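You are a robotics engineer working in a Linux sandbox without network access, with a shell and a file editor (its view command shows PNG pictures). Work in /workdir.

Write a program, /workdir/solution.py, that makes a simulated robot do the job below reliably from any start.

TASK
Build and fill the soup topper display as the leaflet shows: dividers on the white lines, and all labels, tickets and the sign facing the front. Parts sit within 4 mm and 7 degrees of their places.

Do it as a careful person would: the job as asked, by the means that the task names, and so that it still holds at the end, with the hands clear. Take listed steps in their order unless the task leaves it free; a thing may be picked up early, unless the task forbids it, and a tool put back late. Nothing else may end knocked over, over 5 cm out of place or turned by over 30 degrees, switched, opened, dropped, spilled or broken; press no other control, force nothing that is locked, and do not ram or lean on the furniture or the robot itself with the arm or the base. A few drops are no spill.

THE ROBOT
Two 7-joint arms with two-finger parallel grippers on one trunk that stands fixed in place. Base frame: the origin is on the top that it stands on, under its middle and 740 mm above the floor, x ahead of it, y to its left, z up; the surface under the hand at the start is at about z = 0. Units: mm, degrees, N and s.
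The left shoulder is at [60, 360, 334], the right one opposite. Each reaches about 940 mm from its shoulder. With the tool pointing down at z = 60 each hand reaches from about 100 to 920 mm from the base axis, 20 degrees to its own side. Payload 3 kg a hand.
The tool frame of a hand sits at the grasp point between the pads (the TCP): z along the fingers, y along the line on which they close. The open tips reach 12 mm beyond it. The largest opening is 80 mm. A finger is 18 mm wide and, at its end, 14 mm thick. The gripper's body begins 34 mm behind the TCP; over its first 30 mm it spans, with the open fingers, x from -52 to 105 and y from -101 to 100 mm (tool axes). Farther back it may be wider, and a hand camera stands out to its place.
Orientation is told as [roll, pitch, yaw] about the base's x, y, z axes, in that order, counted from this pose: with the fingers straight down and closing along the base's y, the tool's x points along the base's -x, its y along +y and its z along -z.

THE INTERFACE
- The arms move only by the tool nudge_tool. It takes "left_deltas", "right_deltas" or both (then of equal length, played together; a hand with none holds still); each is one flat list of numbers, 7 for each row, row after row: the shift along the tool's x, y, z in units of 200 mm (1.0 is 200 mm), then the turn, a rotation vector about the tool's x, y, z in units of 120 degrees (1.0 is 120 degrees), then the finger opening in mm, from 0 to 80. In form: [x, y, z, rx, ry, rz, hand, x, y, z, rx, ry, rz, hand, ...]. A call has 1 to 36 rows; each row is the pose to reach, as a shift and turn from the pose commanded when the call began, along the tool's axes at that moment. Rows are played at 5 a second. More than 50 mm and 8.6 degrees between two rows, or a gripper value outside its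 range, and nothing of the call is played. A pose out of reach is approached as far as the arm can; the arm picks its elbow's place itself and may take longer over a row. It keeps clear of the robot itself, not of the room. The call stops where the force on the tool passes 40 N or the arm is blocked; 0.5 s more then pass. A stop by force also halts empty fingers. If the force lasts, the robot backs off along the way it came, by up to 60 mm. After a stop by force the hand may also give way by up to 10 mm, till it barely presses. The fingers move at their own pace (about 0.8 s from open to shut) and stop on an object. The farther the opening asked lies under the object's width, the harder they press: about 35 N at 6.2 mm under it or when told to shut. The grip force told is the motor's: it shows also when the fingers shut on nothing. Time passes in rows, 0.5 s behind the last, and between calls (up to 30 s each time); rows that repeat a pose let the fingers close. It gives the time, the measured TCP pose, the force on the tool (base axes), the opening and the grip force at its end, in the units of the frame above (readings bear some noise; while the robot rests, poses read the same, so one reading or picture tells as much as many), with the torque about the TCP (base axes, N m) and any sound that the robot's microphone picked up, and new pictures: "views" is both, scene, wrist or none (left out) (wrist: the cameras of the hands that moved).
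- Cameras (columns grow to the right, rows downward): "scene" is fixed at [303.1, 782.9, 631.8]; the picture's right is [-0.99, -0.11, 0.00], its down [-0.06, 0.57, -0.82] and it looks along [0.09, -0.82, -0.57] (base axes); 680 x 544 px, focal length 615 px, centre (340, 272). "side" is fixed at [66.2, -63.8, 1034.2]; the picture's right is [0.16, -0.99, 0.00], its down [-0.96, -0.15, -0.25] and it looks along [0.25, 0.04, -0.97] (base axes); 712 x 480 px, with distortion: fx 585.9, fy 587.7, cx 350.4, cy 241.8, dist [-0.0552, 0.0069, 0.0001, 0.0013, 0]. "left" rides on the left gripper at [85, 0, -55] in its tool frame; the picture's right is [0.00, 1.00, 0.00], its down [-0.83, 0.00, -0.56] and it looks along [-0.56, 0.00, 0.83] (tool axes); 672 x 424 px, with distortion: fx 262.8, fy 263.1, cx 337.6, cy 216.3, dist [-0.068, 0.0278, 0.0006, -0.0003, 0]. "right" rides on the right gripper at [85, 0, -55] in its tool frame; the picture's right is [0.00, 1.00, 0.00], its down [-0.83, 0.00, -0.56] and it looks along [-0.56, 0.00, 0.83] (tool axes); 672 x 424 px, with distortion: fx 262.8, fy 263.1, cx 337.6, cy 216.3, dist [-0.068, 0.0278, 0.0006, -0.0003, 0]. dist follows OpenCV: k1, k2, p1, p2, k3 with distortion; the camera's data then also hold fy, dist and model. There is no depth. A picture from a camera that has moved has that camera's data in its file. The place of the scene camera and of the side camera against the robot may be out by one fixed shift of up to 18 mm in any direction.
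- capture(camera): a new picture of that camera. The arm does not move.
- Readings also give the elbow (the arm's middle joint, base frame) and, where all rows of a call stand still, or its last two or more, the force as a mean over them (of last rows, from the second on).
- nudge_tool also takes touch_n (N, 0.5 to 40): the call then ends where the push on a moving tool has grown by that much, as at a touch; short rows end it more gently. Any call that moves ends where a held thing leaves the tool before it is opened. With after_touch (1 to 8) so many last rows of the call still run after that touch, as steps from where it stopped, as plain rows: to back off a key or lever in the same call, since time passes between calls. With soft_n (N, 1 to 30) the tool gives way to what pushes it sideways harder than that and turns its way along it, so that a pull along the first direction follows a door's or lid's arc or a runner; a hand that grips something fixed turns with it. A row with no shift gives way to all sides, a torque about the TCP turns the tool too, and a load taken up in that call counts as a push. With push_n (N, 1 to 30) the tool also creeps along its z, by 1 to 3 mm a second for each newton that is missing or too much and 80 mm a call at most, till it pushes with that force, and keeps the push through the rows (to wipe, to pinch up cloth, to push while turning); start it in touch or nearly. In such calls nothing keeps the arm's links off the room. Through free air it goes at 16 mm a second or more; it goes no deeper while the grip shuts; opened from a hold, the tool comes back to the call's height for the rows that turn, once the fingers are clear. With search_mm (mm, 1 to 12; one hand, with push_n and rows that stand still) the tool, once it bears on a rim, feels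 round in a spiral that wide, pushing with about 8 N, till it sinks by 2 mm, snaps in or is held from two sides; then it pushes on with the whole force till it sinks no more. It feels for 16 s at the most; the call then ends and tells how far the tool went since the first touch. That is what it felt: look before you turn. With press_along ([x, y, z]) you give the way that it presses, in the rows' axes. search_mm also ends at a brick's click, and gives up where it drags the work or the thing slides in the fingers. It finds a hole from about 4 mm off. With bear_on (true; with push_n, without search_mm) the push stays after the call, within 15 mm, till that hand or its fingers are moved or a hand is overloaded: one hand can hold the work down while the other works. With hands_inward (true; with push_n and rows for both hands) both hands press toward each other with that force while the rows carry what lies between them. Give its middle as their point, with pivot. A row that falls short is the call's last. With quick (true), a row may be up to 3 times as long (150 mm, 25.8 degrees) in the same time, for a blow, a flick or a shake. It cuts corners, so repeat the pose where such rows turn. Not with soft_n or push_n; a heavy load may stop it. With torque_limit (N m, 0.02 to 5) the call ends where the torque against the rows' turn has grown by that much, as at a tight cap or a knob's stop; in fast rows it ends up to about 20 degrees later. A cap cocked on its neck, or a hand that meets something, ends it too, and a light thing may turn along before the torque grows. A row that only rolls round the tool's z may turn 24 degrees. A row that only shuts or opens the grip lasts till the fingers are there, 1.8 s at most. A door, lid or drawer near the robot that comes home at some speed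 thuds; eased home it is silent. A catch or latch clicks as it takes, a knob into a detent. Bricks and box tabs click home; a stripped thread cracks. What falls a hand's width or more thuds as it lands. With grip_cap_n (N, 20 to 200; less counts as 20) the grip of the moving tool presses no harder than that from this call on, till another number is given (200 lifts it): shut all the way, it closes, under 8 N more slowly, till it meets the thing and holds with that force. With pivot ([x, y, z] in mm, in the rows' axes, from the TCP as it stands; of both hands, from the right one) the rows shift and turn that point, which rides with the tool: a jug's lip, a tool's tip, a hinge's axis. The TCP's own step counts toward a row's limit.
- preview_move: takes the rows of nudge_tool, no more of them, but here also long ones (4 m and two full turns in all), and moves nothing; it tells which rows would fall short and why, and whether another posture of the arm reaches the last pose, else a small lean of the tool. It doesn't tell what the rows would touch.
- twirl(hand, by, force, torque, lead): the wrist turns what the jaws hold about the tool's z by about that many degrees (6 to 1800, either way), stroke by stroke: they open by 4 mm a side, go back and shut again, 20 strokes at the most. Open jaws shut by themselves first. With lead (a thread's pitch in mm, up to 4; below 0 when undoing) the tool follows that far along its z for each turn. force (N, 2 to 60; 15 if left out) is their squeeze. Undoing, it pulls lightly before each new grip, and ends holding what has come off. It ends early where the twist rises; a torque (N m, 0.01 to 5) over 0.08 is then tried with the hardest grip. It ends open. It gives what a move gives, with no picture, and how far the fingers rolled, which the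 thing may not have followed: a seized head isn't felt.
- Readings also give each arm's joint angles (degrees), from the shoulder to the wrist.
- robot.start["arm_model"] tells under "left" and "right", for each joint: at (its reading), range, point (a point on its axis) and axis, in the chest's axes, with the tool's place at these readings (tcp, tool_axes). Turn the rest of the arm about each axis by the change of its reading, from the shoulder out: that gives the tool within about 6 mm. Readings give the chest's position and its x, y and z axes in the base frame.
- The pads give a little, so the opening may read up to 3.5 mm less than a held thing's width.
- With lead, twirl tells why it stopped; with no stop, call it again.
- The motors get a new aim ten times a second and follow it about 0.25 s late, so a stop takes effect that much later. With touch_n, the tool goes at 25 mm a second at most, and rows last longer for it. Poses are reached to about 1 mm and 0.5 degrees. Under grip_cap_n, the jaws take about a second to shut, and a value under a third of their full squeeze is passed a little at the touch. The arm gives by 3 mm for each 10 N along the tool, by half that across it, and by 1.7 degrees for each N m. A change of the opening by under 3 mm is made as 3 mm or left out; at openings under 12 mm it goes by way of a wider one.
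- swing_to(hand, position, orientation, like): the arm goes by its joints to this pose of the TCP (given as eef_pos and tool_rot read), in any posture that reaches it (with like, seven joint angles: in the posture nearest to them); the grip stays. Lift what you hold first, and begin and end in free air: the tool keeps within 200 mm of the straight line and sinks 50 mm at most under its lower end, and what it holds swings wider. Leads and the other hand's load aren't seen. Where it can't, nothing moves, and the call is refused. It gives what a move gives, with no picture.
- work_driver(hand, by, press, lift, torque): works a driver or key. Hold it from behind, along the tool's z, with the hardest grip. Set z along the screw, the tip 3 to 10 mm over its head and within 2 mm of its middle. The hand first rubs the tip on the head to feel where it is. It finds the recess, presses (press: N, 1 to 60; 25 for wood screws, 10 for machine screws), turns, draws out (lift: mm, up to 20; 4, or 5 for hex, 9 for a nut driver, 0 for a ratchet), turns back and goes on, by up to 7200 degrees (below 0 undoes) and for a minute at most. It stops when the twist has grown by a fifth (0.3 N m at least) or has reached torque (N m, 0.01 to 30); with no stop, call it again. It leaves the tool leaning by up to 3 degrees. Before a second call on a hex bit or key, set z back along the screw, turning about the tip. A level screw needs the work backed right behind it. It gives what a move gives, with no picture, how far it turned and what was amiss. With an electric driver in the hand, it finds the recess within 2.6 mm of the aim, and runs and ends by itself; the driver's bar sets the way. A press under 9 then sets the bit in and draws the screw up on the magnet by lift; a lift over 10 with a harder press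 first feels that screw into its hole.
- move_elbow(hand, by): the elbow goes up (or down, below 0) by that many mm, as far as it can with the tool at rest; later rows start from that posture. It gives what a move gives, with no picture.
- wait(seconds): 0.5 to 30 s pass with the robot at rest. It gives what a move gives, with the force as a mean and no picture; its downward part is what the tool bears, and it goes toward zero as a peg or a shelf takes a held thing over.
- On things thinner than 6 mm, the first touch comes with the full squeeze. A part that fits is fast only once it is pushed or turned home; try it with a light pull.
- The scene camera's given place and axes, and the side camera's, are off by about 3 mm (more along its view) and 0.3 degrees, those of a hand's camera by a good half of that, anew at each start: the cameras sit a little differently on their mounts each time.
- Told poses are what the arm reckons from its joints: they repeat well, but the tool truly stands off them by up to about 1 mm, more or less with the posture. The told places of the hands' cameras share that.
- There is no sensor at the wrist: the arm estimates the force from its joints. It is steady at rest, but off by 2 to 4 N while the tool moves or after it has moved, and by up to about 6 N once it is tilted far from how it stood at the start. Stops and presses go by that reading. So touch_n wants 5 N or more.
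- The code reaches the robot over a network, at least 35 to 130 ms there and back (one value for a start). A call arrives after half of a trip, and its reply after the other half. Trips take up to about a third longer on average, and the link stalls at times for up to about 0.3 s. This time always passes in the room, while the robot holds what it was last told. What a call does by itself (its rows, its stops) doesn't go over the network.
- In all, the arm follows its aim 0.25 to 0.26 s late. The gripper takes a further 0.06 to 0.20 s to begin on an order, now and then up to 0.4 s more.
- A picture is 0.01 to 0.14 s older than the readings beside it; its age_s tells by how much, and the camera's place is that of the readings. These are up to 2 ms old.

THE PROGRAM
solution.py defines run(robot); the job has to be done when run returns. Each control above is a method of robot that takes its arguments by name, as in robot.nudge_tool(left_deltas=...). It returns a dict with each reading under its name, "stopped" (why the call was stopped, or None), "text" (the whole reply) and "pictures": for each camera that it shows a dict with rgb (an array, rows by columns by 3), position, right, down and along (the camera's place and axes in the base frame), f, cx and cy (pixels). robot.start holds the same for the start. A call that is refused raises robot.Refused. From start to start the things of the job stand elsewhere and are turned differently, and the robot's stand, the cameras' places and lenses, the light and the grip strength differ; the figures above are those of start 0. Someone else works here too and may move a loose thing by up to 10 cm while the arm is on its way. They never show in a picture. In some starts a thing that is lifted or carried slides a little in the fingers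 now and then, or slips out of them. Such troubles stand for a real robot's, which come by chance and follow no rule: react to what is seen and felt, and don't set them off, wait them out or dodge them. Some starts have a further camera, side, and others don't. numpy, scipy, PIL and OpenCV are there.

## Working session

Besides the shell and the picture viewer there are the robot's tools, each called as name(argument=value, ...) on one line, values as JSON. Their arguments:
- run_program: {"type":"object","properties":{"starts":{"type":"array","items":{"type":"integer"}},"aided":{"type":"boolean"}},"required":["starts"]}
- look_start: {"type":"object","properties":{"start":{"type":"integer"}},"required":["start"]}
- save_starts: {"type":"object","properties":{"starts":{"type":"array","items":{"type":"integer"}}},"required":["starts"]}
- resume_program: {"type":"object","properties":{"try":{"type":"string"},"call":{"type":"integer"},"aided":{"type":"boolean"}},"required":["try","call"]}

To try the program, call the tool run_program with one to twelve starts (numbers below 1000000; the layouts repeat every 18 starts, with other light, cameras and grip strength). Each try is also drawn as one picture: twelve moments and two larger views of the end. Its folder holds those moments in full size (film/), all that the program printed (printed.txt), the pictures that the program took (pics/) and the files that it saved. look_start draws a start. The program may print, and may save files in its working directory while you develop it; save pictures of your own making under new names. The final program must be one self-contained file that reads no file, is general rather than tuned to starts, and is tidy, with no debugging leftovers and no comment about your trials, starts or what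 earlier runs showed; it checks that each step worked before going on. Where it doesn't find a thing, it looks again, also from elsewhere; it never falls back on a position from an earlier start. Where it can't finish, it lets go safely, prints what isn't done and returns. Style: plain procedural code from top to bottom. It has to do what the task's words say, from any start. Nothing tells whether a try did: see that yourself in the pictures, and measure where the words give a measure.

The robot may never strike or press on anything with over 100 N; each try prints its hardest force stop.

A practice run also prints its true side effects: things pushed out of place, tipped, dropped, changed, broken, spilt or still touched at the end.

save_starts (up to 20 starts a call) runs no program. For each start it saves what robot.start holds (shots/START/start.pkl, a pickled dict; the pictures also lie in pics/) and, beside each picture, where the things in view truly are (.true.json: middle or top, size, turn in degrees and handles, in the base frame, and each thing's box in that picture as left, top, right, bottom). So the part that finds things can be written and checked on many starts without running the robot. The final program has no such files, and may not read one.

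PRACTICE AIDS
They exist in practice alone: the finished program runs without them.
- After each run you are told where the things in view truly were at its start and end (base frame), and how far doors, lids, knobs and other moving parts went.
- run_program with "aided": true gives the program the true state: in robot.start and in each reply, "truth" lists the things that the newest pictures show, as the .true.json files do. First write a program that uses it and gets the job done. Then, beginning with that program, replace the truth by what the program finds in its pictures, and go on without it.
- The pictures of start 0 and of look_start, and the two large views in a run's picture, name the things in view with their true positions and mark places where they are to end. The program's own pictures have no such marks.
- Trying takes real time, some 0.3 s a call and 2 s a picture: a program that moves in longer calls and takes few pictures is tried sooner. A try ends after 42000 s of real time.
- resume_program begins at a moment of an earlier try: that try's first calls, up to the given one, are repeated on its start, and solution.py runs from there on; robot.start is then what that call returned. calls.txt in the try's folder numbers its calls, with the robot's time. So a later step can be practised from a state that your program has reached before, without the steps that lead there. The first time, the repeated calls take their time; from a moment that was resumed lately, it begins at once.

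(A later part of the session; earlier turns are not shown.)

```bash
cd /workdir && ls && ls dev && wc -l dev/p*.py && cat dev/build.py
```

```text
dev
pics
runs
shots
solution.py
start0
view
__pycache__
bases.json
build.py
calls.py
cam.py
col.py
dims.py
dims2.py
dry.py
e1.py
ed.py
ev.sh
exp_drop.py
ik.pkl
ikdata.py
ikfit.py
leaf.py
lg.sh
lib.py
load.py
m14.pkl
mc.py
mk.py
mont.py
off.py
old
ortho.py
p0_head.py
p1_geom.py
p2_shapes.py
p3_move.py
p4_see.py
p5_room.py
p6_find.py
p7_plan.py
p8_do.py
posture.py
prev.pkl
rec.py
replay.py
sol_012.py
t1.py
t10.py
t11.py
t12.py
t13.py
t14.py
t15.py
t16.py
t17.py
t18.py
t19.py
t2.py
t20.py
t21.py
t22.py
t23.py
t24.py
t25.py
t26.py
t27.py
t28.py
t29.py
t3.py
t30.py
t31.py
t32.py
t33.py
t34.py
t35.py
t36.py
t37.py
t4.py
t40.py
t41.py
t42.py
t43.py
t44.py
t45.py
t46.py
t5.py
t6.py
t7.py
t8.py
t9.py
tile.py
x_probe.py
x_survey.py
    32 dev/p0_head.py
   129 dev/p1_geom.py
   213 dev/p2_shapes.py
   176 dev/p3_move.py
   383 dev/p4_see.py
   236 dev/p5_room.py
   357 dev/p6_find.py
   330 dev/p7_plan.py
   377 dev/p8_do.py
     8 dev/posture.py
  2241 total
import glob,sys
src='\n\n'.join(open(f).read() for f in sorted(glob.glob('/workdir/dev/p[0-9]_*.py')))
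if 'final' in sys.argv: src='\n'.join(l for l in src.split('\n') if not l.rstrip().endswith('#dev'))
else: src+='\n\n'+open('/workdir/dev/rec.py').read()
open('/workdir/solution.py','w').write(src); compile(src,'solution.py','exec'); print(len(src.split('\n')),'lines')
```

```bash
cd /workdir && cat dev/p0*.py dev/p1*.py dev/p2*.py
```

```text
"""Build and fill the soup topper display.

Everything is found with the hand cameras by fitting solid models to the pictures. Each part is
looked at before it is gripped, measured in the fingers and against the base before it is set in,
and checked once it is let go. Units are mm, degrees and N. A thing's own frame has its origin
under its middle, z up and its front towards -x.
"""
from contextlib import suppress
from functools import lru_cache
from itertools import islice
from types import SimpleNamespace

import cv2
import numpy as np
from scipy.ndimage import gaussian_filter1d, maximum_filter1d
from scipy.optimize import linear_sum_assignment
from scipy.spatial import cKDTree
from scipy.spatial.distance import cdist
from scipy.spatial.transform import Rotation


class Record(SimpleNamespace):
    """Named fields; two records are equal only if they are the same one."""
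    __eq__, __ne__, __hash__ = object.__eq__, object.__ne__, object.__hash__


class Setback(Exception):
    """A step went wrong; the program looks at things anew and tries again."""


class NoWay(Setback):
    """A hand cannot get to a place; nothing has moved."""
# ---------------------------------------------------------------- geometry

NEARLY_ONE = np.cos(np.radians(8))


def frame(position=(0, 0, 0), angles=(0, 0, 0)):
    """4x4 pose from a position and roll, pitch, yaw; also for arrays of them."""
    angles = np.asarray(angles, float)
    shape = np.broadcast_shapes(np.shape(position), angles.shape)[:-1]
    pose = np.tile(np.eye(4), (*shape, 1, 1))
    pose[..., :3, :3] = Rotation.from_euler("xyz", angles, degrees=True).as_matrix()
    pose[..., :3, 3] = position
    return pose


def apply(pose, points):
    return np.asarray(points, float) @ pose[:3, :3].T + pose[:3, 3]


def raised(pose, height):
    return frame((0, 0, height)) @ pose


def level(pose):
    """The pose set flat on the bench."""
    return frame((*pose[:2, 3], 0), (0, 0, np.degrees(np.arctan2(pose[1, 0], pose[0, 0]))))


def straightened(pose, least=NEARLY_ONE):
    """The pose without a slight lean: an axis that is nearly vertical becomes vertical."""
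    axis = np.argmax(np.abs(pose[2, :3]))
    new = pose.copy()
    if abs(pose[2, axis]) > least:
        turn = Rotation.align_vectors([(0, 0, np.sign(pose[2, axis]))], [pose[:3, axis]])[0]
        new[:3, :3] = turn.as_matrix() @ pose[:3, :3]
    return new


def is_upright(pose):
    return pose[2, 2] > NEARLY_ONE


def from_axes(position, y, z):
    pose = frame(position)
    pose[:3, :3] = np.c_[np.cross(y, z), y, z]
    return pose


def gap(a, b):
    """Distance and angle between two poses."""
    cosine = (np.sum(a[:3, :3] * b[:3, :3]) - 1) / 2
    return float(np.linalg.norm(a[:3, 3] - b[:3, 3])), float(np.degrees(np.arccos(np.clip(cosine, -1, 1))))


def wrap(angle):
    return (angle + 180.0) % 360.0 - 180.0


def unit(vectors):
    return vectors / np.maximum(np.linalg.norm(vectors, axis=-1, keepdims=True), 1e-9)


def span(middle, width):
    return middle - width / 2, middle + width / 2


def grid(*axes):
    return np.stack(np.meshgrid(*axes, indexing="ij"), -1).reshape(-1, len(axes)).astype(float)


def every_face(centre, normal):
    return True


def top_face(centre, normal):
    return normal[2] > 0.9


def no_face(centre, normal):
    return False


def loft(rings, lit=no_face, tint=(0, 0, 0), step=4.0):
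    """A convex solid through stacked rings of corners, with sample points on its edges and faces.

    lit(centre, normal) tells which faces stand out, and tint is the mix of red, green and blue
    in which they are brighter than what lies around them. A row of edges holds a point, the
    edge's direction, the normals of its two faces, whether these are lit, the tint and a weight.
    A row of spots holds a point, its normal, its area and whether it is lit."""
    rings = np.asarray(rings, float)
    count = rings.shape[1]
    corners = rings.reshape(-1, 3)
    faces = [list(range(count))[::-1], list(range(len(corners) - count, len(corners)))]
    for k in range(0, len(corners) - count, count):
        faces += [[k + i, k + (i + 1) % count, k + count + (i + 1) % count, k + count + i] for i in range(count)]
    centres = np.array([corners[face].mean(0) for face in faces])
    normals = unit(np.array([np.cross(corners[face], corners[np.roll(face, -1)]).sum(0) for face in faces]))
    shown = [bool(lit(centre, normal)) for centre, normal in zip(centres, normals)]
    owner = {(face[i - 1], face[i]): k for k, face in enumerate(faces) for i in range(len(face))}
    edges, spots = [], []
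    for (i, j), a in owner.items():
        b = owner[(j, i)]
        if i < j:
            along = corners[j] - corners[i]
            n = max(1, int(np.linalg.norm(along) / step + 0.5))
            shares = (0.35, 0.45, 0.55, 0.65) if count == 4 and n == 1 else (np.arange(n) + 0.5) / n
            edges += [[*(corners[i] + along * share), *unit(along), *normals[a], *normals[b],
                       shown[a], shown[b], *tint, len(shares) ** -0.5] for share in shares]
    for face, centre, normal, show in zip(faces, centres, normals, shown):
        quads = [corners[face]] if len(face) == 4 else [
            np.array([centre, centre, corners[face[i - 1]], corners[face[i]]]) for i in range(len(face))]
        for a, b, c, d in quads:
            area = np.linalg.norm(np.cross(c - a, d - b)) / 2
            nu, nv = [max(1, int(np.linalg.norm(side) / (2 * step) + 0.7)) for side in (c - d, d - a)]
            spots += [[*((a + (b - a) * u) * (1 - v) + (d + (c - d) * u) * v), *normal, area / (nu * nv), show]
                      for u in (np.arange(nu) + 0.5) / nu for v in (np.arange(nv) + 0.5) / nv]
    return Record(planes=np.c_[normals, (normals * centres).sum(1)], corners=corners,
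                  edges=np.array(edges), spots=np.array(spots))


def box(xs, ys, zs, *looks, **options):
    (x0, x1), (y0, y1) = sorted(xs), sorted(ys)
    return loft([[(x0, y0, z), (x1, y0, z), (x1, y1, z), (x0, y1, z)] for z in zs], *looks, **options)


def lathe(profile, *looks, sides, **options):
    turn = np.arange(sides) * 2 * np.pi / sides
    rings = [np.c_[r * np.cos(turn), r * np.sin(turn), np.full(sides, z)] for r, z in profile]
    return loft(rings, *looks, **options)
# ---------------------------------------------------------------- the things and their places

DOWN = np.diag([-1.0, 1.0, -1.0, 1.0])  # the tool with all three angles at zero
FLIPS = frame(angles=[(0, 0, 0), (0, 0, 180), (180, 0, 0), (0, 180, 0)])

BRIGHT, DARK = (0.33, 0.33, 0.33), (-0.33, -0.33, -0.33)
TINT = {"red": (1, -0.5, -0.5), "yellow": (0, 1, -1), "green": (-1.3, 2, -0.7), "teal": (-2.5, 2.5, 0),
        "wood": (1, 0, -1), "white": (0, 0, 1), "paper": (3, 0, -2.7), "grey": (-1.5, 0, 0.9)}
HUES = {"red": (4, 13, 0.33), "yellow": (45, 10, 0.45), "green": (102, 28, 0.2), "teal": (146, 18, 0.14),
        "wood": (27, 8, 0.2)}  # hue, its leeway, least saturation

FLOOR = 12.0  # top of the base plate
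LINES = (-72.0, -36.0, 24.0, 72.0)
LANES = {"green": -54.0, "yellow": -6.0, "red": 48.0}
TICKET_X, SIGN_X, PRODUCT_X, TEETH_X = -79.0, 75.0, 21.5, 43.0

BLOCK_TOP = 10.0
RAILS = frame([(0, y, BLOCK_TOP) for y in (-63, -21, 21, 63)])  # where the block holds the dividers,
HOLDERS = frame([(-98, y, BLOCK_TOP) for y in (-63, 0, 63)])  # the tickets
STAND = frame((98, 0, BLOCK_TOP))  # and the sign

BACK_WALL, RIGHT_WALL, LEFT_EDGE, FRONT_EDGE = 375.0, -600.0, 600.0, -400.0  # of the bench, from the base


def grips_at(point, bearings, width, cost=0.0, spare=12.0):
    """Tool poses in a thing's frame: at one point, from the given bearings and at every pitch."""
    return [Record(pose=frame(point, (0, pitch, bearing)) @ DOWN, width=width, cost=cost, spare=spare, sink=0)
            for bearing in bearings for pitch in range(-180, 180, 10)]


def model(colour, size, solids, grips=(), pinches=(), prints=(), squeeze=200):
    """A kind of thing. Its first solid is the one that shows its colour.

    grips are for when it stands; pinches (a point and an axis) tell where it can be held when it has
    fallen. prints holds the ink on its front and on its back: half width, bottom and top of each
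    patch as shares of the face, and how dense it is."""
    edges = np.vstack([solid.edges for solid in solids])
    spots = np.random.default_rng(0).permutation(solids[0].spots[solids[0].spots[:, 7] > 0])
    spots[:, 6] *= max(1, len(spots) / 600)
    cloud = np.vstack([edges[:, :3]] + [np.r_[solid.corners, solid.spots[:, :3]] for solid in solids])
    cloud = cloud[np.unique(np.round(cloud / 3), axis=0, return_index=True)[1]]
    bounds = np.array([np.c_[solid.corners.min(0), solid.corners.max(0)].ravel() for solid in solids])
    return Record(colour=colour, size=np.array(size, float), middle=np.array([0, 0, size[2] / 2]),
                  heart=bounds[0].reshape(3, 2).mean(1), solids=solids, bounds=bounds, cloud=cloud,
                  spots=spots[:600], edges=edges[edges[:, 12:14].any(1)],
                  grips=grips, pinches=pinches, prints=prints, squeeze=squeeze)


def base_model():
    solids = [box((-90, 90), (-100, 100), (0, FLOOR), every_face, DARK, step=7)]
    solids += [box((-40, 40), span(y, 3), (FLOOR - 0.1, FLOOR), top_face, BRIGHT, step=7) for y in LINES]
    for side in (1, -1):
        solids.append(box((side * 53.3, side * 57), (-94, 94), (FLOOR, 30.5), top_face, BRIGHT, step=7))
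        solids += [box((side * TEETH_X, side * 53.3), span(y, 7), (FLOOR, 27.6), top_face, BRIGHT)
                   for y in range(-90, 91, 12)]
        solids.append(box(span(SIGN_X, 14.8), span(side * 60, 16.7), (FLOOR, 40.6), top_face, BRIGHT, step=3))
        solids.append(box(span(SIGN_X, 7.1), span(side * 60, 9.2), (40.5, 40.6), top_face, DARK, step=3))
    for y in LANES.values():
        solids.append(box(span(TICKET_X, 10.9), span(y, 39.7), (FLOOR, 23.4), top_face, BRIGHT))
        solids.append(box(span(TICKET_X, 4.4), span(y, 33.3), (23.3, 23.4), top_face, DARK))
    kind = model("dark", (180, 200, FLOOR), solids)
    x, z = np.abs(kind.edges[:, 0]), kind.edges[:, 2]
    kind.edges = kind.edges[~((x > 52) & (x < 54) & (z > 20))]  # where the teeth meet the walls
    return kind


def block_model():
    solids = [box((-115, 115), (-90, 90), (0, BLOCK_TOP), every_face, TINT["wood"], step=8)]
    solids += [box((-30, 30), span(y, 13), (BLOCK_TOP, 20)) for y in RAILS[:, 1, 3]]
    solids += [box(span(x, 12), span(y, 41), (BLOCK_TOP, 20)) for x, y in HOLDERS[:, :2, 3]]
    solids += [box(span(STAND[0, 3], 15), span(y, 17), (BLOCK_TOP, 36)) for y in (-60, 60)]
    return model("wood", (230, 180, BLOCK_TOP), solids)


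def leaflet_model():
    rings = [[(x0, -210, z), (x1, -210, z), (x1, 210, z), (x0, 210, z)] for x0, x1, z in ((-96, 96, 0), (68, 76, 265))]
    return model("paper", (192, 420, 265), [loft(rings, lambda c, n: n[0] < -0.5, TINT["paper"], step=12)])


def divider_model():
    solids = [box((-52, 52), (-2, 2), (0, 38), every_face, TINT["white"])]
    grips = [grip for x in (0, -25, 25) for grip in grips_at((x, 0, 31), (0, 180), 4, abs(x))]
    pinches = [((x, 0, 19), (0, 0, 1), 38) for x in (-34, 34, -46, 46, -20, 20, 0)]
    pinches += [((x, 0, z), (0, 1, 0), 4) for x in (0, -22, 22, -44, 44) for z in (7, 31)]
    return model("white", (104, 4, 38), solids, grips, pinches)


def ticket_model(colour):
    solid = box((-1.5, 1.5), (-16, 16), (0, 40), every_face, TINT[colour], step=2.5)
    grips = grips_at((0, 0, 35), (90, -90), 3) + grips_at((0, 0, 35), (0, 180), 32, 40, spare=8)
    pinches = [((0, 0, z), (0, 1, 0), 32) for z in (30, 12)] + [((0, 0, z), (1, 0, 0), 3) for z in (35, 5)]
    pinches += [((0, y, 20), (1, 0, 0), 3) for y in (-11, 11)] + [((0, 0, 20), (0, 0, 1), 40)]
    prints = ([(0.44, 0.34, 0.63, 0.8), (0.3, 0.69, 0.79, 0.4), (0.3, 0.86, 0.96, 0.4)], [])
    return model(colour, (3, 32, 40), [solid], grips, pinches, prints)


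def sign_model():
    solids = [box((-3, 3), (-85, 85), (102, 146), every_face, TINT["teal"])]
    solids += [box((-3, 3), span(y, 8), (0, 102), every_face, TINT["grey"]) for y in (-60, 60)]
    grips = [grip for side in (1, -1) for grip in grips_at((0, side * 25, 134), (-90 * side,), 6, spare=24)]
    pinches = [((0, y, 124), (0, 0, 1), 44) for y in (-38, 38, 0)]
    pinches += [((0, y, z), (1, 0, 0), 6) for y, z in ((-25, 134), (25, 134), (-73, 124), (73, 124))]
    pinches += [((0, y, 75), (0, 1, 0), 8) for y in (-60, 60)]
    return model("teal", (6, 170, 146), solids, grips, pinches, ([(0.44, 0.3, 0.7, 0.5)], []))


def carton_model(colour, width, height):
    solid = box((-20, 20), span(0, width), (0, height), lambda c, n: n[0] < 0.5, TINT[colour])
    grips = grips_at((0, 0, height - 8), (0, 180), width, spare=14)
    grips += grips_at((0, 0, height - 8), (90, -90), 40, 15, spare=14)
    pinches = [((0, 0, z), axis, across) for z in (height - 14, height / 2, 14)
               for axis, across in (((1, 0, 0), 40), ((0, 1, 0), width))]
    front = [(0.36, 0.88, 0.94, 0.3), (0.27, 0.7, 0.81, 0.6), (0.32, 0.53, 0.65, 0.6), (0.14, 0.34, 0.45, 0.25),
             (0.2, 0.23, 0.33, 0.9)]
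    back = [(0.42, 0.4, 0.95, 0.1), (0.34, 0.11, 0.29, 0.45)]
    return model(colour, (40, width, height), [solid], grips, pinches, (front, back), squeeze=20)


def bottle_model():
    def unlabelled(centre, normal):
        return not (16 < centre[2] < 63 and normal[0] < -np.cos(np.radians(67.5)))

    profile = [(18, 0), (20, 3), (20, 16), (20, 63), (20, 70), (15.3, 82), (11, 89)]
    body = lathe(profile, unlabelled, TINT["red"], sides=32, step=5)
    cap = lathe([(12.3, 89), (12.3, 106)], every_face, DARK, sides=24)
    body.spots = body.spots[body.spots[:, 2] < 82]  # the cap hides the neck
    grips = [grip for bearing in range(-180, 180, 20)  # the label's edge shows best from a little aside
             for grip in grips_at((0, 0, 105), (bearing,), 24.6, abs(abs(bearing) - 40) / 2, spare=14)]
    turns = np.radians(np.arange(0, 180, 15))
    pinches = [((0, 0, z), (np.cos(turn), np.sin(turn), 0), across)
               for z, across in ((97, 24.6), (55, 40), (25, 40)) for turn in turns]
    return model("red", (40, 40, 106), [body, cap], grips, pinches)


def pad_edges(opening):
    """Edges of the dark finger pads that the hand's camera sees, in the tool frame, as loft gives edges."""
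    lines = (((9.2, 2, 8.8), (9.2, 7.5, 8.8)), ((9.2, 9, 7.3), (9.2, 9, -4.7)),
             ((7.2, 7.9, -6.15), (-6, 7.9, -6.15)), ((-8, 6.9, -6.15), (-8, 2, -6.15)))
    rows = []
    for side in (1, -1):
        for start, end in (np.array(lines) + (0, opening / 2, 0)) * (1, side, 1):
            rows += [[*point, *unit(start - end) * side, 1, 0, -1, 0, 0, 0, 1, 0, *DARK, 1]
                     for point in np.linspace(start, end, 6)]
    return np.array(rows)


BASE, BLOCK, LEAFLET, DIVIDER, SIGN = base_model(), block_model(), leaflet_model(), divider_model(), sign_model()
PLATE = model("dark", BASE.size, BASE.solids[:1])
TICKETS = {colour: ticket_model(colour) for colour in LANES}
HERB, CROUTON, BOTTLE = carton_model("green", 28, 62), carton_model("yellow", 52, 92), bottle_model()
PRODUCTS = {"herb carton": HERB, "crouton carton": CROUTON, "chili bottle": BOTTLE}
ARM_FOOT = model(None, (150, 150, 400), [lathe([(72, 0), (58, 80), (58, 400)], sides=20, step=8)])
MAST = model(None, (110, 110, 900), [lathe([(52, 0), (52, 45), (45, 105)], sides=16, step=8),
                                     box((-130, 45), (-36, 36), (50, 110), step=8),
                                     box((-90, -25), (-25, 25), (110, 900), step=12)])


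def new_thing(name, kind, pose=None):
    """A thing on the bench. If the base or block carries it, on is that one and place its seat there.

    If a hand holds it, in_tool is its pose in that hand. Its pose is None while it is lost.
    misses are the tool poses at which the fingers have failed to get it, drawn_from the places of its drags."""
    return Record(name=name, kind=kind, pose=pose, last_pose=pose, on=None, place=None,
                  hand=None, in_tool=None, grip=None, views=[], misses=[], drawn_from=[])


def lose(thing):
    thing.pose, thing.on, thing.place, thing.hand, thing.views = None, None, None, None, []


def put(cell, thing, pose):
    """Note a new pose of a thing, and of all that it carries."""
    for other in cell.things:
        if other.on is thing and other.pose is not None:
            put(cell, other, pose @ np.linalg.inv(thing.last_pose) @ other.pose)
    thing.pose = thing.last_pose = pose


def settled(kind, pose):
    """The pose let down on the bench, if it is just above it."""
    lowest = apply(pose, kind.cloud)[:, 2].min()
    return raised(pose, -lowest) if lowest < 5 else pose


def resting(kind, pose):
    """The pose moved, without a turn, to lie on the bench with its coloured part over the origin."""
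    return frame((*-apply(pose, kind.heart)[:2], -apply(pose, kind.cloud)[:, 2].min())) @ pose


def flips_of(kind, pose):
    """The four poses in which a thing's coloured part takes up the same room."""
    return list(pose @ frame(kind.heart) @ FLIPS @ frame(-kind.heart))


def height_of(thing):
    return apply(thing.pose, thing.kind.middle)[2]


def others(cell, *but):
    return [thing for thing in cell.things if thing.pose is not None and thing not in but]


def is_product(thing):
    return thing.kind in PRODUCTS.values()


def new_seat(carrier, place, cost=0.0):
    """A place for a thing, in the frame of the base or the block, or with no carrier on the bench."""
    return Record(carrier=carrier, place=place, cost=cost)


def seat_pose(seat):
    return seat.place if seat.carrier is None else seat.carrier.pose @ seat.place
```

```bash
cd /workdir && cat dev/p3*.py
```

```text
# ---------------------------------------------------------------- moving the arms

SIDE = {"left": 1, "right": -1}
OTHER = {"left": "right", "right": "left"}


def tool_at(station):
    """Tool pose of a station: x, y, z, roll, pitch and a yaw that is not wrapped."""
    return frame(station[:3], station[3:]) @ DOWN


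def tool_now(cell, hand):
    return tool_at([*cell.readings[hand + "_eef_pos"], *cell.readings[hand + "_tool_rot"]])


def joints_now(cell, hand):
    return np.array(cell.readings[hand + "_joint angles"])


def station_of(cell, hand, pose, roll_joint=-45.0):
    """The station of a tool pose whose yaw keeps the last joint nearest to the given angle."""
    angles = Rotation.from_matrix((pose @ DOWN)[:3, :3]).as_euler("xyz", degrees=True)
    outward = apply(pose, (0, 0, -200)) - cell.shoulder[hand]
    middle = np.degrees(np.arctan2(outward[1], outward[0])) + SIDE[hand] * roll_joint
    return np.r_[pose[:3, 3], angles[:2], middle + wrap(angles[2] - middle)]


def station_now(cell, hand):
    return station_of(cell, hand, tool_now(cell, hand), joints_now(cell, hand)[6])


def between(stations, step, turn):
    """Stations along a path, without its first, no farther apart than step and turn."""
    path = []
    for a, b in zip(stations, stations[1:]):
        change = np.subtract(b, a)
        count = int(max(np.linalg.norm(change[:3]) / step, np.linalg.norm(change[3:] * (2, 1, 1)) / turn)) + 1
        path += [a + change * (k + 1) / count for k in range(count)]
    return path


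def rows_for(cell, hand, path):
    back = np.linalg.inv(tool_now(cell, hand))
    rows = []
    for station in path:
        local = back @ tool_at(station)
        turn = Rotation.from_matrix(local[:3, :3]).as_rotvec(degrees=True)
        rows += [*local[:3, 3] / 200, *turn / 120, cell.opening[hand]]
    return {hand + "_deltas": [float(value) for value in rows]}


def move(cell, hand, stations, step=40.0, **options):
    """Go through the stations; True if the hand got to the last one without a stop."""
    cell.parked[hand] = False
    path = between([station_now(cell, hand), *stations], step, 7.5)
    path.append(path[-1])
    while path:
        count = len(path) if len(path) <= 22 else 20
        goal = tool_at(path[count - 1])
        leeway = 3 + 0.015 * gap(tool_now(cell, hand), goal)[0]
        cell.readings = cell.robot.nudge_tool(**rows_for(cell, hand, path[:count]), **options)
        follow_load(cell, hand)
        shift, turn = gap(tool_now(cell, hand), goal)
        if cell.readings["stopped"] or shift > leeway or turn > 2.5:
            log("   move ended", hand, shift, turn, path[count - 1], joints_now(cell, hand), cell.readings[hand + "_ft_force"])  #dev
            return False
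        path = path[count:]
    return True


def go(cell, hand, *tools, step=25):
    """A short straight move through tool poses."""
    joint = joints_now(cell, hand)[6]
    if not move(cell, hand, [station_of(cell, hand, tool, joint) for tool in tools], step):
        raise Setback("the " + hand + " hand was stopped")


def feel_to(cell, hand, tool, step, force=7):
    """Go to a tool pose, but stop at a touch; gives how far short of it the hand ends."""
    way = unit((tool - tool_now(cell, hand))[:3, 3])
    move(cell, hand, [station_of(cell, hand, tool, joints_now(cell, hand)[6])], step, touch_n=force)
    return (tool - tool_now(cell, hand))[:3, 3] @ way


def straight_down(cell, hand):
    """Which way is down, in the tool's axes."""
    return (-tool_now(cell, hand)[2, :3]).tolist()


def held_by(cell, hand):
    return next((thing for thing in cell.things if thing.hand == hand), None)


def grips_well(cell, hand, grip):
    return max(0.6, grip.width - 5) < cell.readings[hand + "_grip_width"] < grip.width + 3


def follow_load(cell, hand):
    """Note where the hand has taken its load, and whether it still has it."""
    thing = held_by(cell, hand)
    if thing is not None:
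        put(cell, thing, tool_now(cell, hand) @ thing.in_tool)
        if not grips_well(cell, hand, thing.grip) or "left the tool" in (cell.readings["stopped"] or ""):
            log("SLIP", thing.name, thing.pose[:3, 3], cell.readings[hand + "_grip_width"])  #dev
            lose(thing)
            raise Setback("the " + thing.name + " left the fingers")


def set_fingers(cell, hand, opening, **options):
    """Open or shut the fingers on the spot."""
    cell.opening[hand] = float(np.clip(opening, 0, 80))
    cell.readings = cell.robot.nudge_tool(**rows_for(cell, hand, [station_now(cell, hand)] * 3), **options)


def arm_model(start, hand):
    """An arm's joints and its tool, as they stand at the start, in the base frame."""
    told, chest = start["arm_model"][hand], frame(start["chest position"])
    chest[:3, :3] = np.transpose(start["chest axes"])
    return Record(at=np.array(told["at"]), limits=np.transpose(told["range"]), points=apply(chest, told["point"]),
                  axes=unit(told["axis"] @ chest[:3, :3].T), tool=chest @ from_axes(told["tcp"], *told["tool_axes"][1:]))


def arm_pose(arm, angles):
    """The tool's pose at these joint angles, and the axis and the place of each joint."""
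    links = np.tile(np.eye(4), (8, 1, 1))
    links[1:, :3, :3] = Rotation.from_rotvec(arm.axes * (angles - arm.at)[:, None], degrees=True).as_matrix()
    links[1:, :3, 3] = arm.points - np.einsum("kij,kj->ki", links[1:, :3, :3], arm.points)
    for k in range(1, 8):
        links[k] = links[k - 1] @ links[k]
    axes, points = [np.einsum("kij,kj->ki", links[:7, :3, :3], part) for part in (arm.axes, arm.points)]
    return links[7] @ arm.tool, axes, points + links[:7, :3, 3]


def elbow_limit(cell, hand):
    """The least y for an elbow, which keeps it off the wall on the right."""
    return min(bench(cell)[1][0] + 120, cell.readings[hand + "_elbow"][1] - 10)


def joints_for(cell, hand, angles, goal, free=np.ones(7)):
    """The nearest joint angles for a tool pose close by; None if out of reach or the elbow nears the wall."""
    arm = cell.arm[hand]
    for _ in range(2):
        tool, axes, points = arm_pose(arm, angles)
        turn = Rotation.from_matrix(goal[:3, :3] @ tool[:3, :3].T).as_rotvec()
        error = np.r_[(goal - tool)[:3, 3] / 1000, turn]
        rates = np.c_[np.cross(axes, tool[:3, 3] - points) / 1000, axes].T * free
        wanted = angles + np.degrees(np.linalg.pinv(rates) @ error)
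        rates[:, wanted != np.clip(wanted, *arm.limits)] = 0
        angles = np.clip(angles + np.degrees(np.linalg.pinv(rates) @ error), *arm.limits)
    if points[3, 1] < elbow_limit(cell, hand) or np.linalg.norm(error[:3]) > 0.02 or np.linalg.norm(turn) > 0.1:
        if free.all(): log("   arm cannot follow", hand, goal[:3, 3], np.int32(angles), points[3, 1])  #dev
        return None
    return angles


def arm_follows(cell, hand, stations):
    """Whether the arm, moving its joints as little as it can, gets along a way."""
    angles = joints_now(cell, hand)
    for station in between([station_now(cell, hand), *stations], 40, 10):
        angles = joints_for(cell, hand, angles, tool_at(station))
        if angles is None:
            return False
    return True


def in_reach(cell, hand, stations):
    """Whether the arm can go through the stations, by our own reckoning and by the robot's."""
    if not arm_follows(cell, hand, stations):
        return False
    path = between([station_now(cell, hand), *stations], 400.0, 60.0)
    try:
        text = cell.robot.preview_move(**rows_for(cell, hand, path))["text"]
    except cell.robot.Refused:
        return False
    if "fall short" in text: log("   preview:", len(path), text[:170])  #dev
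    return "fall short" not in text
```

```bash
cd /workdir && cat dev/p5*.py
```

```text
# ---------------------------------------------------------------- keeping clear of things

def hand_bounds(opening):
    """Boxes around the hand in the tool frame, each with the margin that it keeps."""
    rows = [(-22, 22, -101, 101, -80, -34, 5), (-31, 31, -101, 101, -112, -65, 5),  # body
            (-52, -20, -18, 18, -82, -45, 3), (72, 112, -20, 20, -85, -48, 5), (25, 95, -14, 14, -115, -70, 5),
            (-46, 46, -90, 90, -155, -110, 5), (-52, 52, -52, 52, -290, -150, 5)]  # wrist
    for side in (1, -1):
        for x, y0, y1, z0, z1 in ((9, 0, 14, -8, 12), (10, 2, 20, -21, -8), (11, 6, 26, -34, -21)):
            rows.append((-x, x, *sorted(side * (opening / 2 + y) for y in (y0, y1)), z0, z1, 1))
    return np.array(rows, float)


@lru_cache
def hand_model(opening):
    """The hand as a thing, for the other one to keep clear of."""
    return model(None, (160, 200, 300), [box(*row[:6].reshape(3, 2), step=6) for row in hand_bounds(opening)])


def box_distance(points, bounds):
    """Distance of each box from each point; below 0 inside."""
    bounds = np.float32(bounds)
    x, y, z = [np.maximum(bounds[:, 2 * k, None] - along, along - bounds[:, 2 * k + 1, None])
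               for k, along in enumerate(np.float32(points.T))]
    outside = np.sqrt(np.maximum(x, 0) ** 2 + np.maximum(y, 0) ** 2 + np.maximum(z, 0) ** 2)
    return outside + np.minimum(np.maximum(np.maximum(x, y), z), 0)


def points_within(scene, pose, low, high):
    """The scene's points that lie in a box, in the frame of the pose, and the things that they belong to."""
    x, y, z = local = pose[:3, :3].T @ scene.points.T - (pose[:3, 3] @ pose[:3, :3])[:, None]
    near = (x > low[0]) & (x < high[0]) & (y > low[1]) & (y < high[1]) & (z > low[2]) & (z < high[2])
    return local[:, near].T, scene.owners[near]


def forearm(cell, hand, tool):
    """Points along the forearm, with the elbow up."""
    joint, axis = apply(tool, (0, 0, -207)), tool[:3, 2]
    back = cell.shoulder[hand] + (0, 0, 300) - joint
    wrist = joint + 88 * unit(back - axis * (back @ axis))
    out = wrist - cell.shoulder[hand]
    length = np.linalg.norm(out)
    along = np.clip((length ** 2 + 327 ** 2 - 393 ** 2) / (2 * length), -327, 327)
    up = unit(np.array([0, 0, 1.0]) - unit(out) * unit(out)[2])
    elbow = cell.shoulder[hand] + unit(out) * along + up * np.sqrt(327 ** 2 - along ** 2)
    return wrist + np.outer((0, 0.2, 0.4), elbow - wrist)


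def obstacles(cell, *but, more=()):
    """The surface points of all that stands about, and the thing that each belongs to."""
    things = [*others(cell, *but), *more]
    points = np.vstack([apply(thing.pose, thing.kind.cloud) for thing in things])
    owners = np.repeat(np.arange(len(things)), [len(thing.kind.cloud) for thing in things])
    tall = (points[:, 2] > 110) & np.array([thing.kind is not ARM_FOOT for thing in things])[owners]
    return Record(things=things, points=np.asfortranarray(points), owners=owners, tall=points[tall], tall_owners=owners[tall])


def load_room(scene, kind, pose):
    """How far a thing at that pose is from all else."""
    points = points_within(scene, pose, *span(kind.middle, kind.size + 60))[0]
    floor = apply(pose, np.vstack([solid.corners for solid in kind.solids]))[:, 2].min()
    return min(floor, box_distance(points, kind.bounds).min(initial=30))


def hand_room(cell, scene, hand, tool, opening):
    """How much room the hand has to each thing of the scene, and last to the bench and its walls."""
    bounds = hand_bounds(opening)
    room = np.full(len(scene.things) + 1, 30.0)
    points, owners = points_within(scene, tool, (-85, -135, -320), (145, 135, 45))
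    np.minimum.at(room, owners, (box_distance(points, bounds) - bounds[:, 6:]).min(0))
    np.minimum.at(room, scene.tall_owners, cdist(forearm(cell, hand, tool), scene.tall).min(0) - 68)
    middles = apply(tool, (bounds[:, 0:6:2] + bounds[:, 1:6:2]) / 2)
    halves = (bounds[:, 1:6:2] - bounds[:, 0:6:2]) / 2 @ np.abs(tool[:3, :3]).T + bounds[:, 6:]
    (_, back), (right, _) = bench(cell)
    room[-1] = min(30, (middles - halves)[:, 2].min(), back - 8 - (middles + halves)[:, 0].max(),
                   (middles - halves)[:, 1].min() - right - 8)
    return room


def hands_clear(still, opening, tool, other_opening):
    """Whether a hand can come straight in to a tool pose, and the still one then draw straight back."""
    bounds, cloud = hand_bounds(other_opening), hand_model(round(opening)).cloud
    for back, other_back in ((0, 0), (0, 20), (0, 45), (20, 0), (45, 0)):
        local = np.linalg.inv(tool @ frame((0, 0, -other_back))) @ still @ frame((0, 0, -back))
        if (box_distance(apply(local, cloud), bounds) - bounds[:, 6:]).min() < 2:
            return False
    return True


def room_at(cell, scene, hand, station, opening, load=None):
    """The least room of the hand and of its load, which is a kind and its pose in the tool."""
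    tool = tool_at(station)
    room = hand_room(cell, scene, hand, tool, opening).min()
    return room if load is None else min(room, load_room(scene, load[0], tool @ load[1]))


def safe_height(cell):
    """How high an empty hand travels: higher while a thing may be anywhere."""
    return 190 if any(thing.pose is None for thing in cell.things) else 140


def pushed_out(cell, hand, station, reach):
    """The station moved away from the mast and the arms' feet, to where the hand can turn freely."""
    station, own, other = np.array(station, float), cell.shoulder[hand][:2], cell.shoulder[OTHER[hand]][:2]
    for centre, least, most in [(np.zeros(2), 200, None), (other, 250, None), (own, reach, 730)] * 3:
        away = station[:2] - centre
        station[:2] = centre + unit(away) * np.clip(np.linalg.norm(away), least, most)
    return station


def bowed(cell, hand, start, end, reach=330):
    """Stations from near one station to near another, which keep at least that reach from the shoulder."""
    start, end = [pushed_out(cell, hand, station, reach) for station in (start, end)]
    return [pushed_out(cell, hand, start + (end - start) * k / 3, reach) for k in range(4)]


def route(cell, scene, hand, start, end, opening, load=None, reach=330):
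    """The lowest clear way from one station to another, as stations without the first; or None."""
    ends = [room_at(cell, scene, hand, station, opening, load) for station in (start, end)]
    if ends[1] < -3:
        return None
    far = np.linalg.norm(start[:3] - end[:3]) > 60 or np.abs(start[3:] - end[3:]).max() > 20
    lowest = max(min(start[2], end[2]), safe_height(cell) if load is None and far else 0)
    for height in lowest + np.array([0, 15, 30, 50, 75, 100, 135, 175, 220, 280]):
        ups = [np.r_[station[:2], max(station[2], height), station[3:]] for station in (start, end)]
        middle = bowed(cell, hand, *ups, reach) if far else ups
        for way in ([*middle, end], [ups[0], *middle, ups[1], end]):
            for station in between([start, *way], 14, 7):
                needed = min(12, *(min(room - 1, 4) + max(0, np.linalg.norm(station[:2] - at[:2]) - 15) / 5
                                   for room, at in zip(ends, (start, end))))
                if room_at(cell, scene, hand, station, opening, load) < needed:
                    break
            else:
                return way
    return None


def unwind(cell, hand, room):
    """Bring an arm that has wound itself up back to a posture with its elbow up, in swings that the room allows."""
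    arm, third = cell.arm[hand], np.eye(7)[2]
    for _ in range(4):
        now = joints_now(cell, hand)
        tool, angles = arm_pose(arm, now)[0], now
        while abs(angles[2]) > 3:
            trial = joints_for(cell, hand, angles - 3 * third * np.sign(angles), tool, 1 - third)
            if (trial is None or np.abs(trial - arm.limits).min() < min(2, np.abs(now - arm.limits).min())
                    or np.dot(gap(tool, arm_pose(arm, (trial + now) / 2)[0]), (1, 3)) > room - 8):
                break
            angles = trial
        if abs(angles[2] - now[2]) > 12:
            with suppress(cell.robot.Refused):
                cell.readings = cell.robot.swing_to(hand=hand, position=cell.readings[hand + "_eef_pos"],
                                                    orientation=cell.readings[hand + "_tool_rot"], like=angles.tolist())
            follow_load(cell, hand)
            log("   unwound", np.int32(now), np.int32(angles), np.int32(joints_now(cell, hand)), "room", room)  #dev
        if abs(joints_now(cell, hand)[2] - now[2]) < 6:
            break


def surroundings(cell, hand):
    """What a hand has to keep clear of, how wide its fingers stand, and its load."""
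    thing, other = held_by(cell, hand), OTHER[hand]
    beside = new_thing("hand", hand_model(round(cell.readings[other + "_grip_width"])), tool_now(cell, other))
    return (obstacles(cell, thing, more=[] if cell.parked[other] else [beside]),
            max(cell.opening[hand], cell.readings[hand + "_grip_width"]), thing and (thing.kind, thing.in_tool))


def way_to(cell, hand, end):
    """A clear way that the arm can follow, with what it holds, from where it is; or None."""
    if any(np.linalg.norm(end - vain) < 8 for vain in cell.stopped[hand]):
        return None
    scene, opening, load = surroundings(cell, hand)
    if cell.parked[OTHER[hand]]:
        unwind(cell, hand, room_at(cell, scene, hand, station_now(cell, hand), opening, load))
    for reach in (330, 470):
        way = route(cell, scene, hand, station_now(cell, hand), end, opening, load, reach)
        if way is not None and arm_follows(cell, hand, way):
            return way
    return None


def swing_home(cell, hand):
    """Take an arm that has no way on back to its first posture by its joints, rising till that swing is clear."""
    arm, start = cell.arm[hand], cell.robot.start
    for _ in range(4):
        (scene, opening, load), now = surroundings(cell, hand), joints_now(cell, hand)
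        poses = [arm_pose(arm, now + (arm.at - now) * share) for share in np.linspace(0, 1, 30)]
        if all(room_at(cell, scene, hand, station_of(cell, hand, tool), opening, load) > 15
               and joints[3, 1] > elbow_limit(cell, hand) for tool, _, joints in poses):
            cell.readings = cell.robot.swing_to(hand=hand, position=start[hand + "_eef_pos"],
                                                orientation=start[hand + "_tool_rot"], like=arm.at.tolist())
            cell.parked[hand] = False
            follow_load(cell, hand)
            log("  SWUNG", hand, np.int32(now), np.int32(joints_now(cell, hand)))  #dev
            return
        higher = station_now(cell, hand) + (0, 0, 60, 0, 0, 0)
        if higher[2] > 480 or room_at(cell, scene, hand, higher, opening, load) < 5 or not move(cell, hand, [higher]):
            return


def travel(cell, hand, end, onward=None):
    """Take the hand, with what it holds, to a station; with onward, only if it can then go on through these."""
    way = way_to(cell, hand, np.array(end, float))
    if way is None or onward is not None and not in_reach(cell, hand, way + onward):
        raise NoWay("there is no clear way for the " + hand + " hand")
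    if not move(cell, hand, way, step=30 if held_by(cell, hand) else 45):
        cell.stopped[hand].append(way[-1])
        raise Setback("the " + hand + " hand was stopped on its way")


def park(cell, hand):
    """Take a hand out of the other one's way; an arm that cannot rise at once first goes aside."""
    if not cell.parked[hand]:
        (_, back), (right, _) = bench(cell)
        spots = {"left": (320, 680, 430, 0, 0, 40), "right": (min(520, back - 160), right + 170, 500, 0, 0, 0)}
        try:
            travel(cell, hand, spots[hand])
        except NoWay:
            cell.stopped[hand] = [end for end in cell.stopped[hand] if end[2] < 400]
            travel(cell, hand, (450, 300 * SIDE[hand], 240, 0, 0, 0))
            travel(cell, hand, spots[hand])
        cell.parked[hand] = True


def take_over(cell, hand):
    park(cell, OTHER[hand])
    cell.working = hand


def draw_up(cell):
    """Raise hands that are low, straight up."""
    for hand in SIDE:
        station, height = station_now(cell, hand), safe_height(cell)
        if station[2] < height - 3:
            with suppress(Setback):
                move(cell, hand, [np.r_[station[:2], height + 10, station[3:]]], 20)
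```

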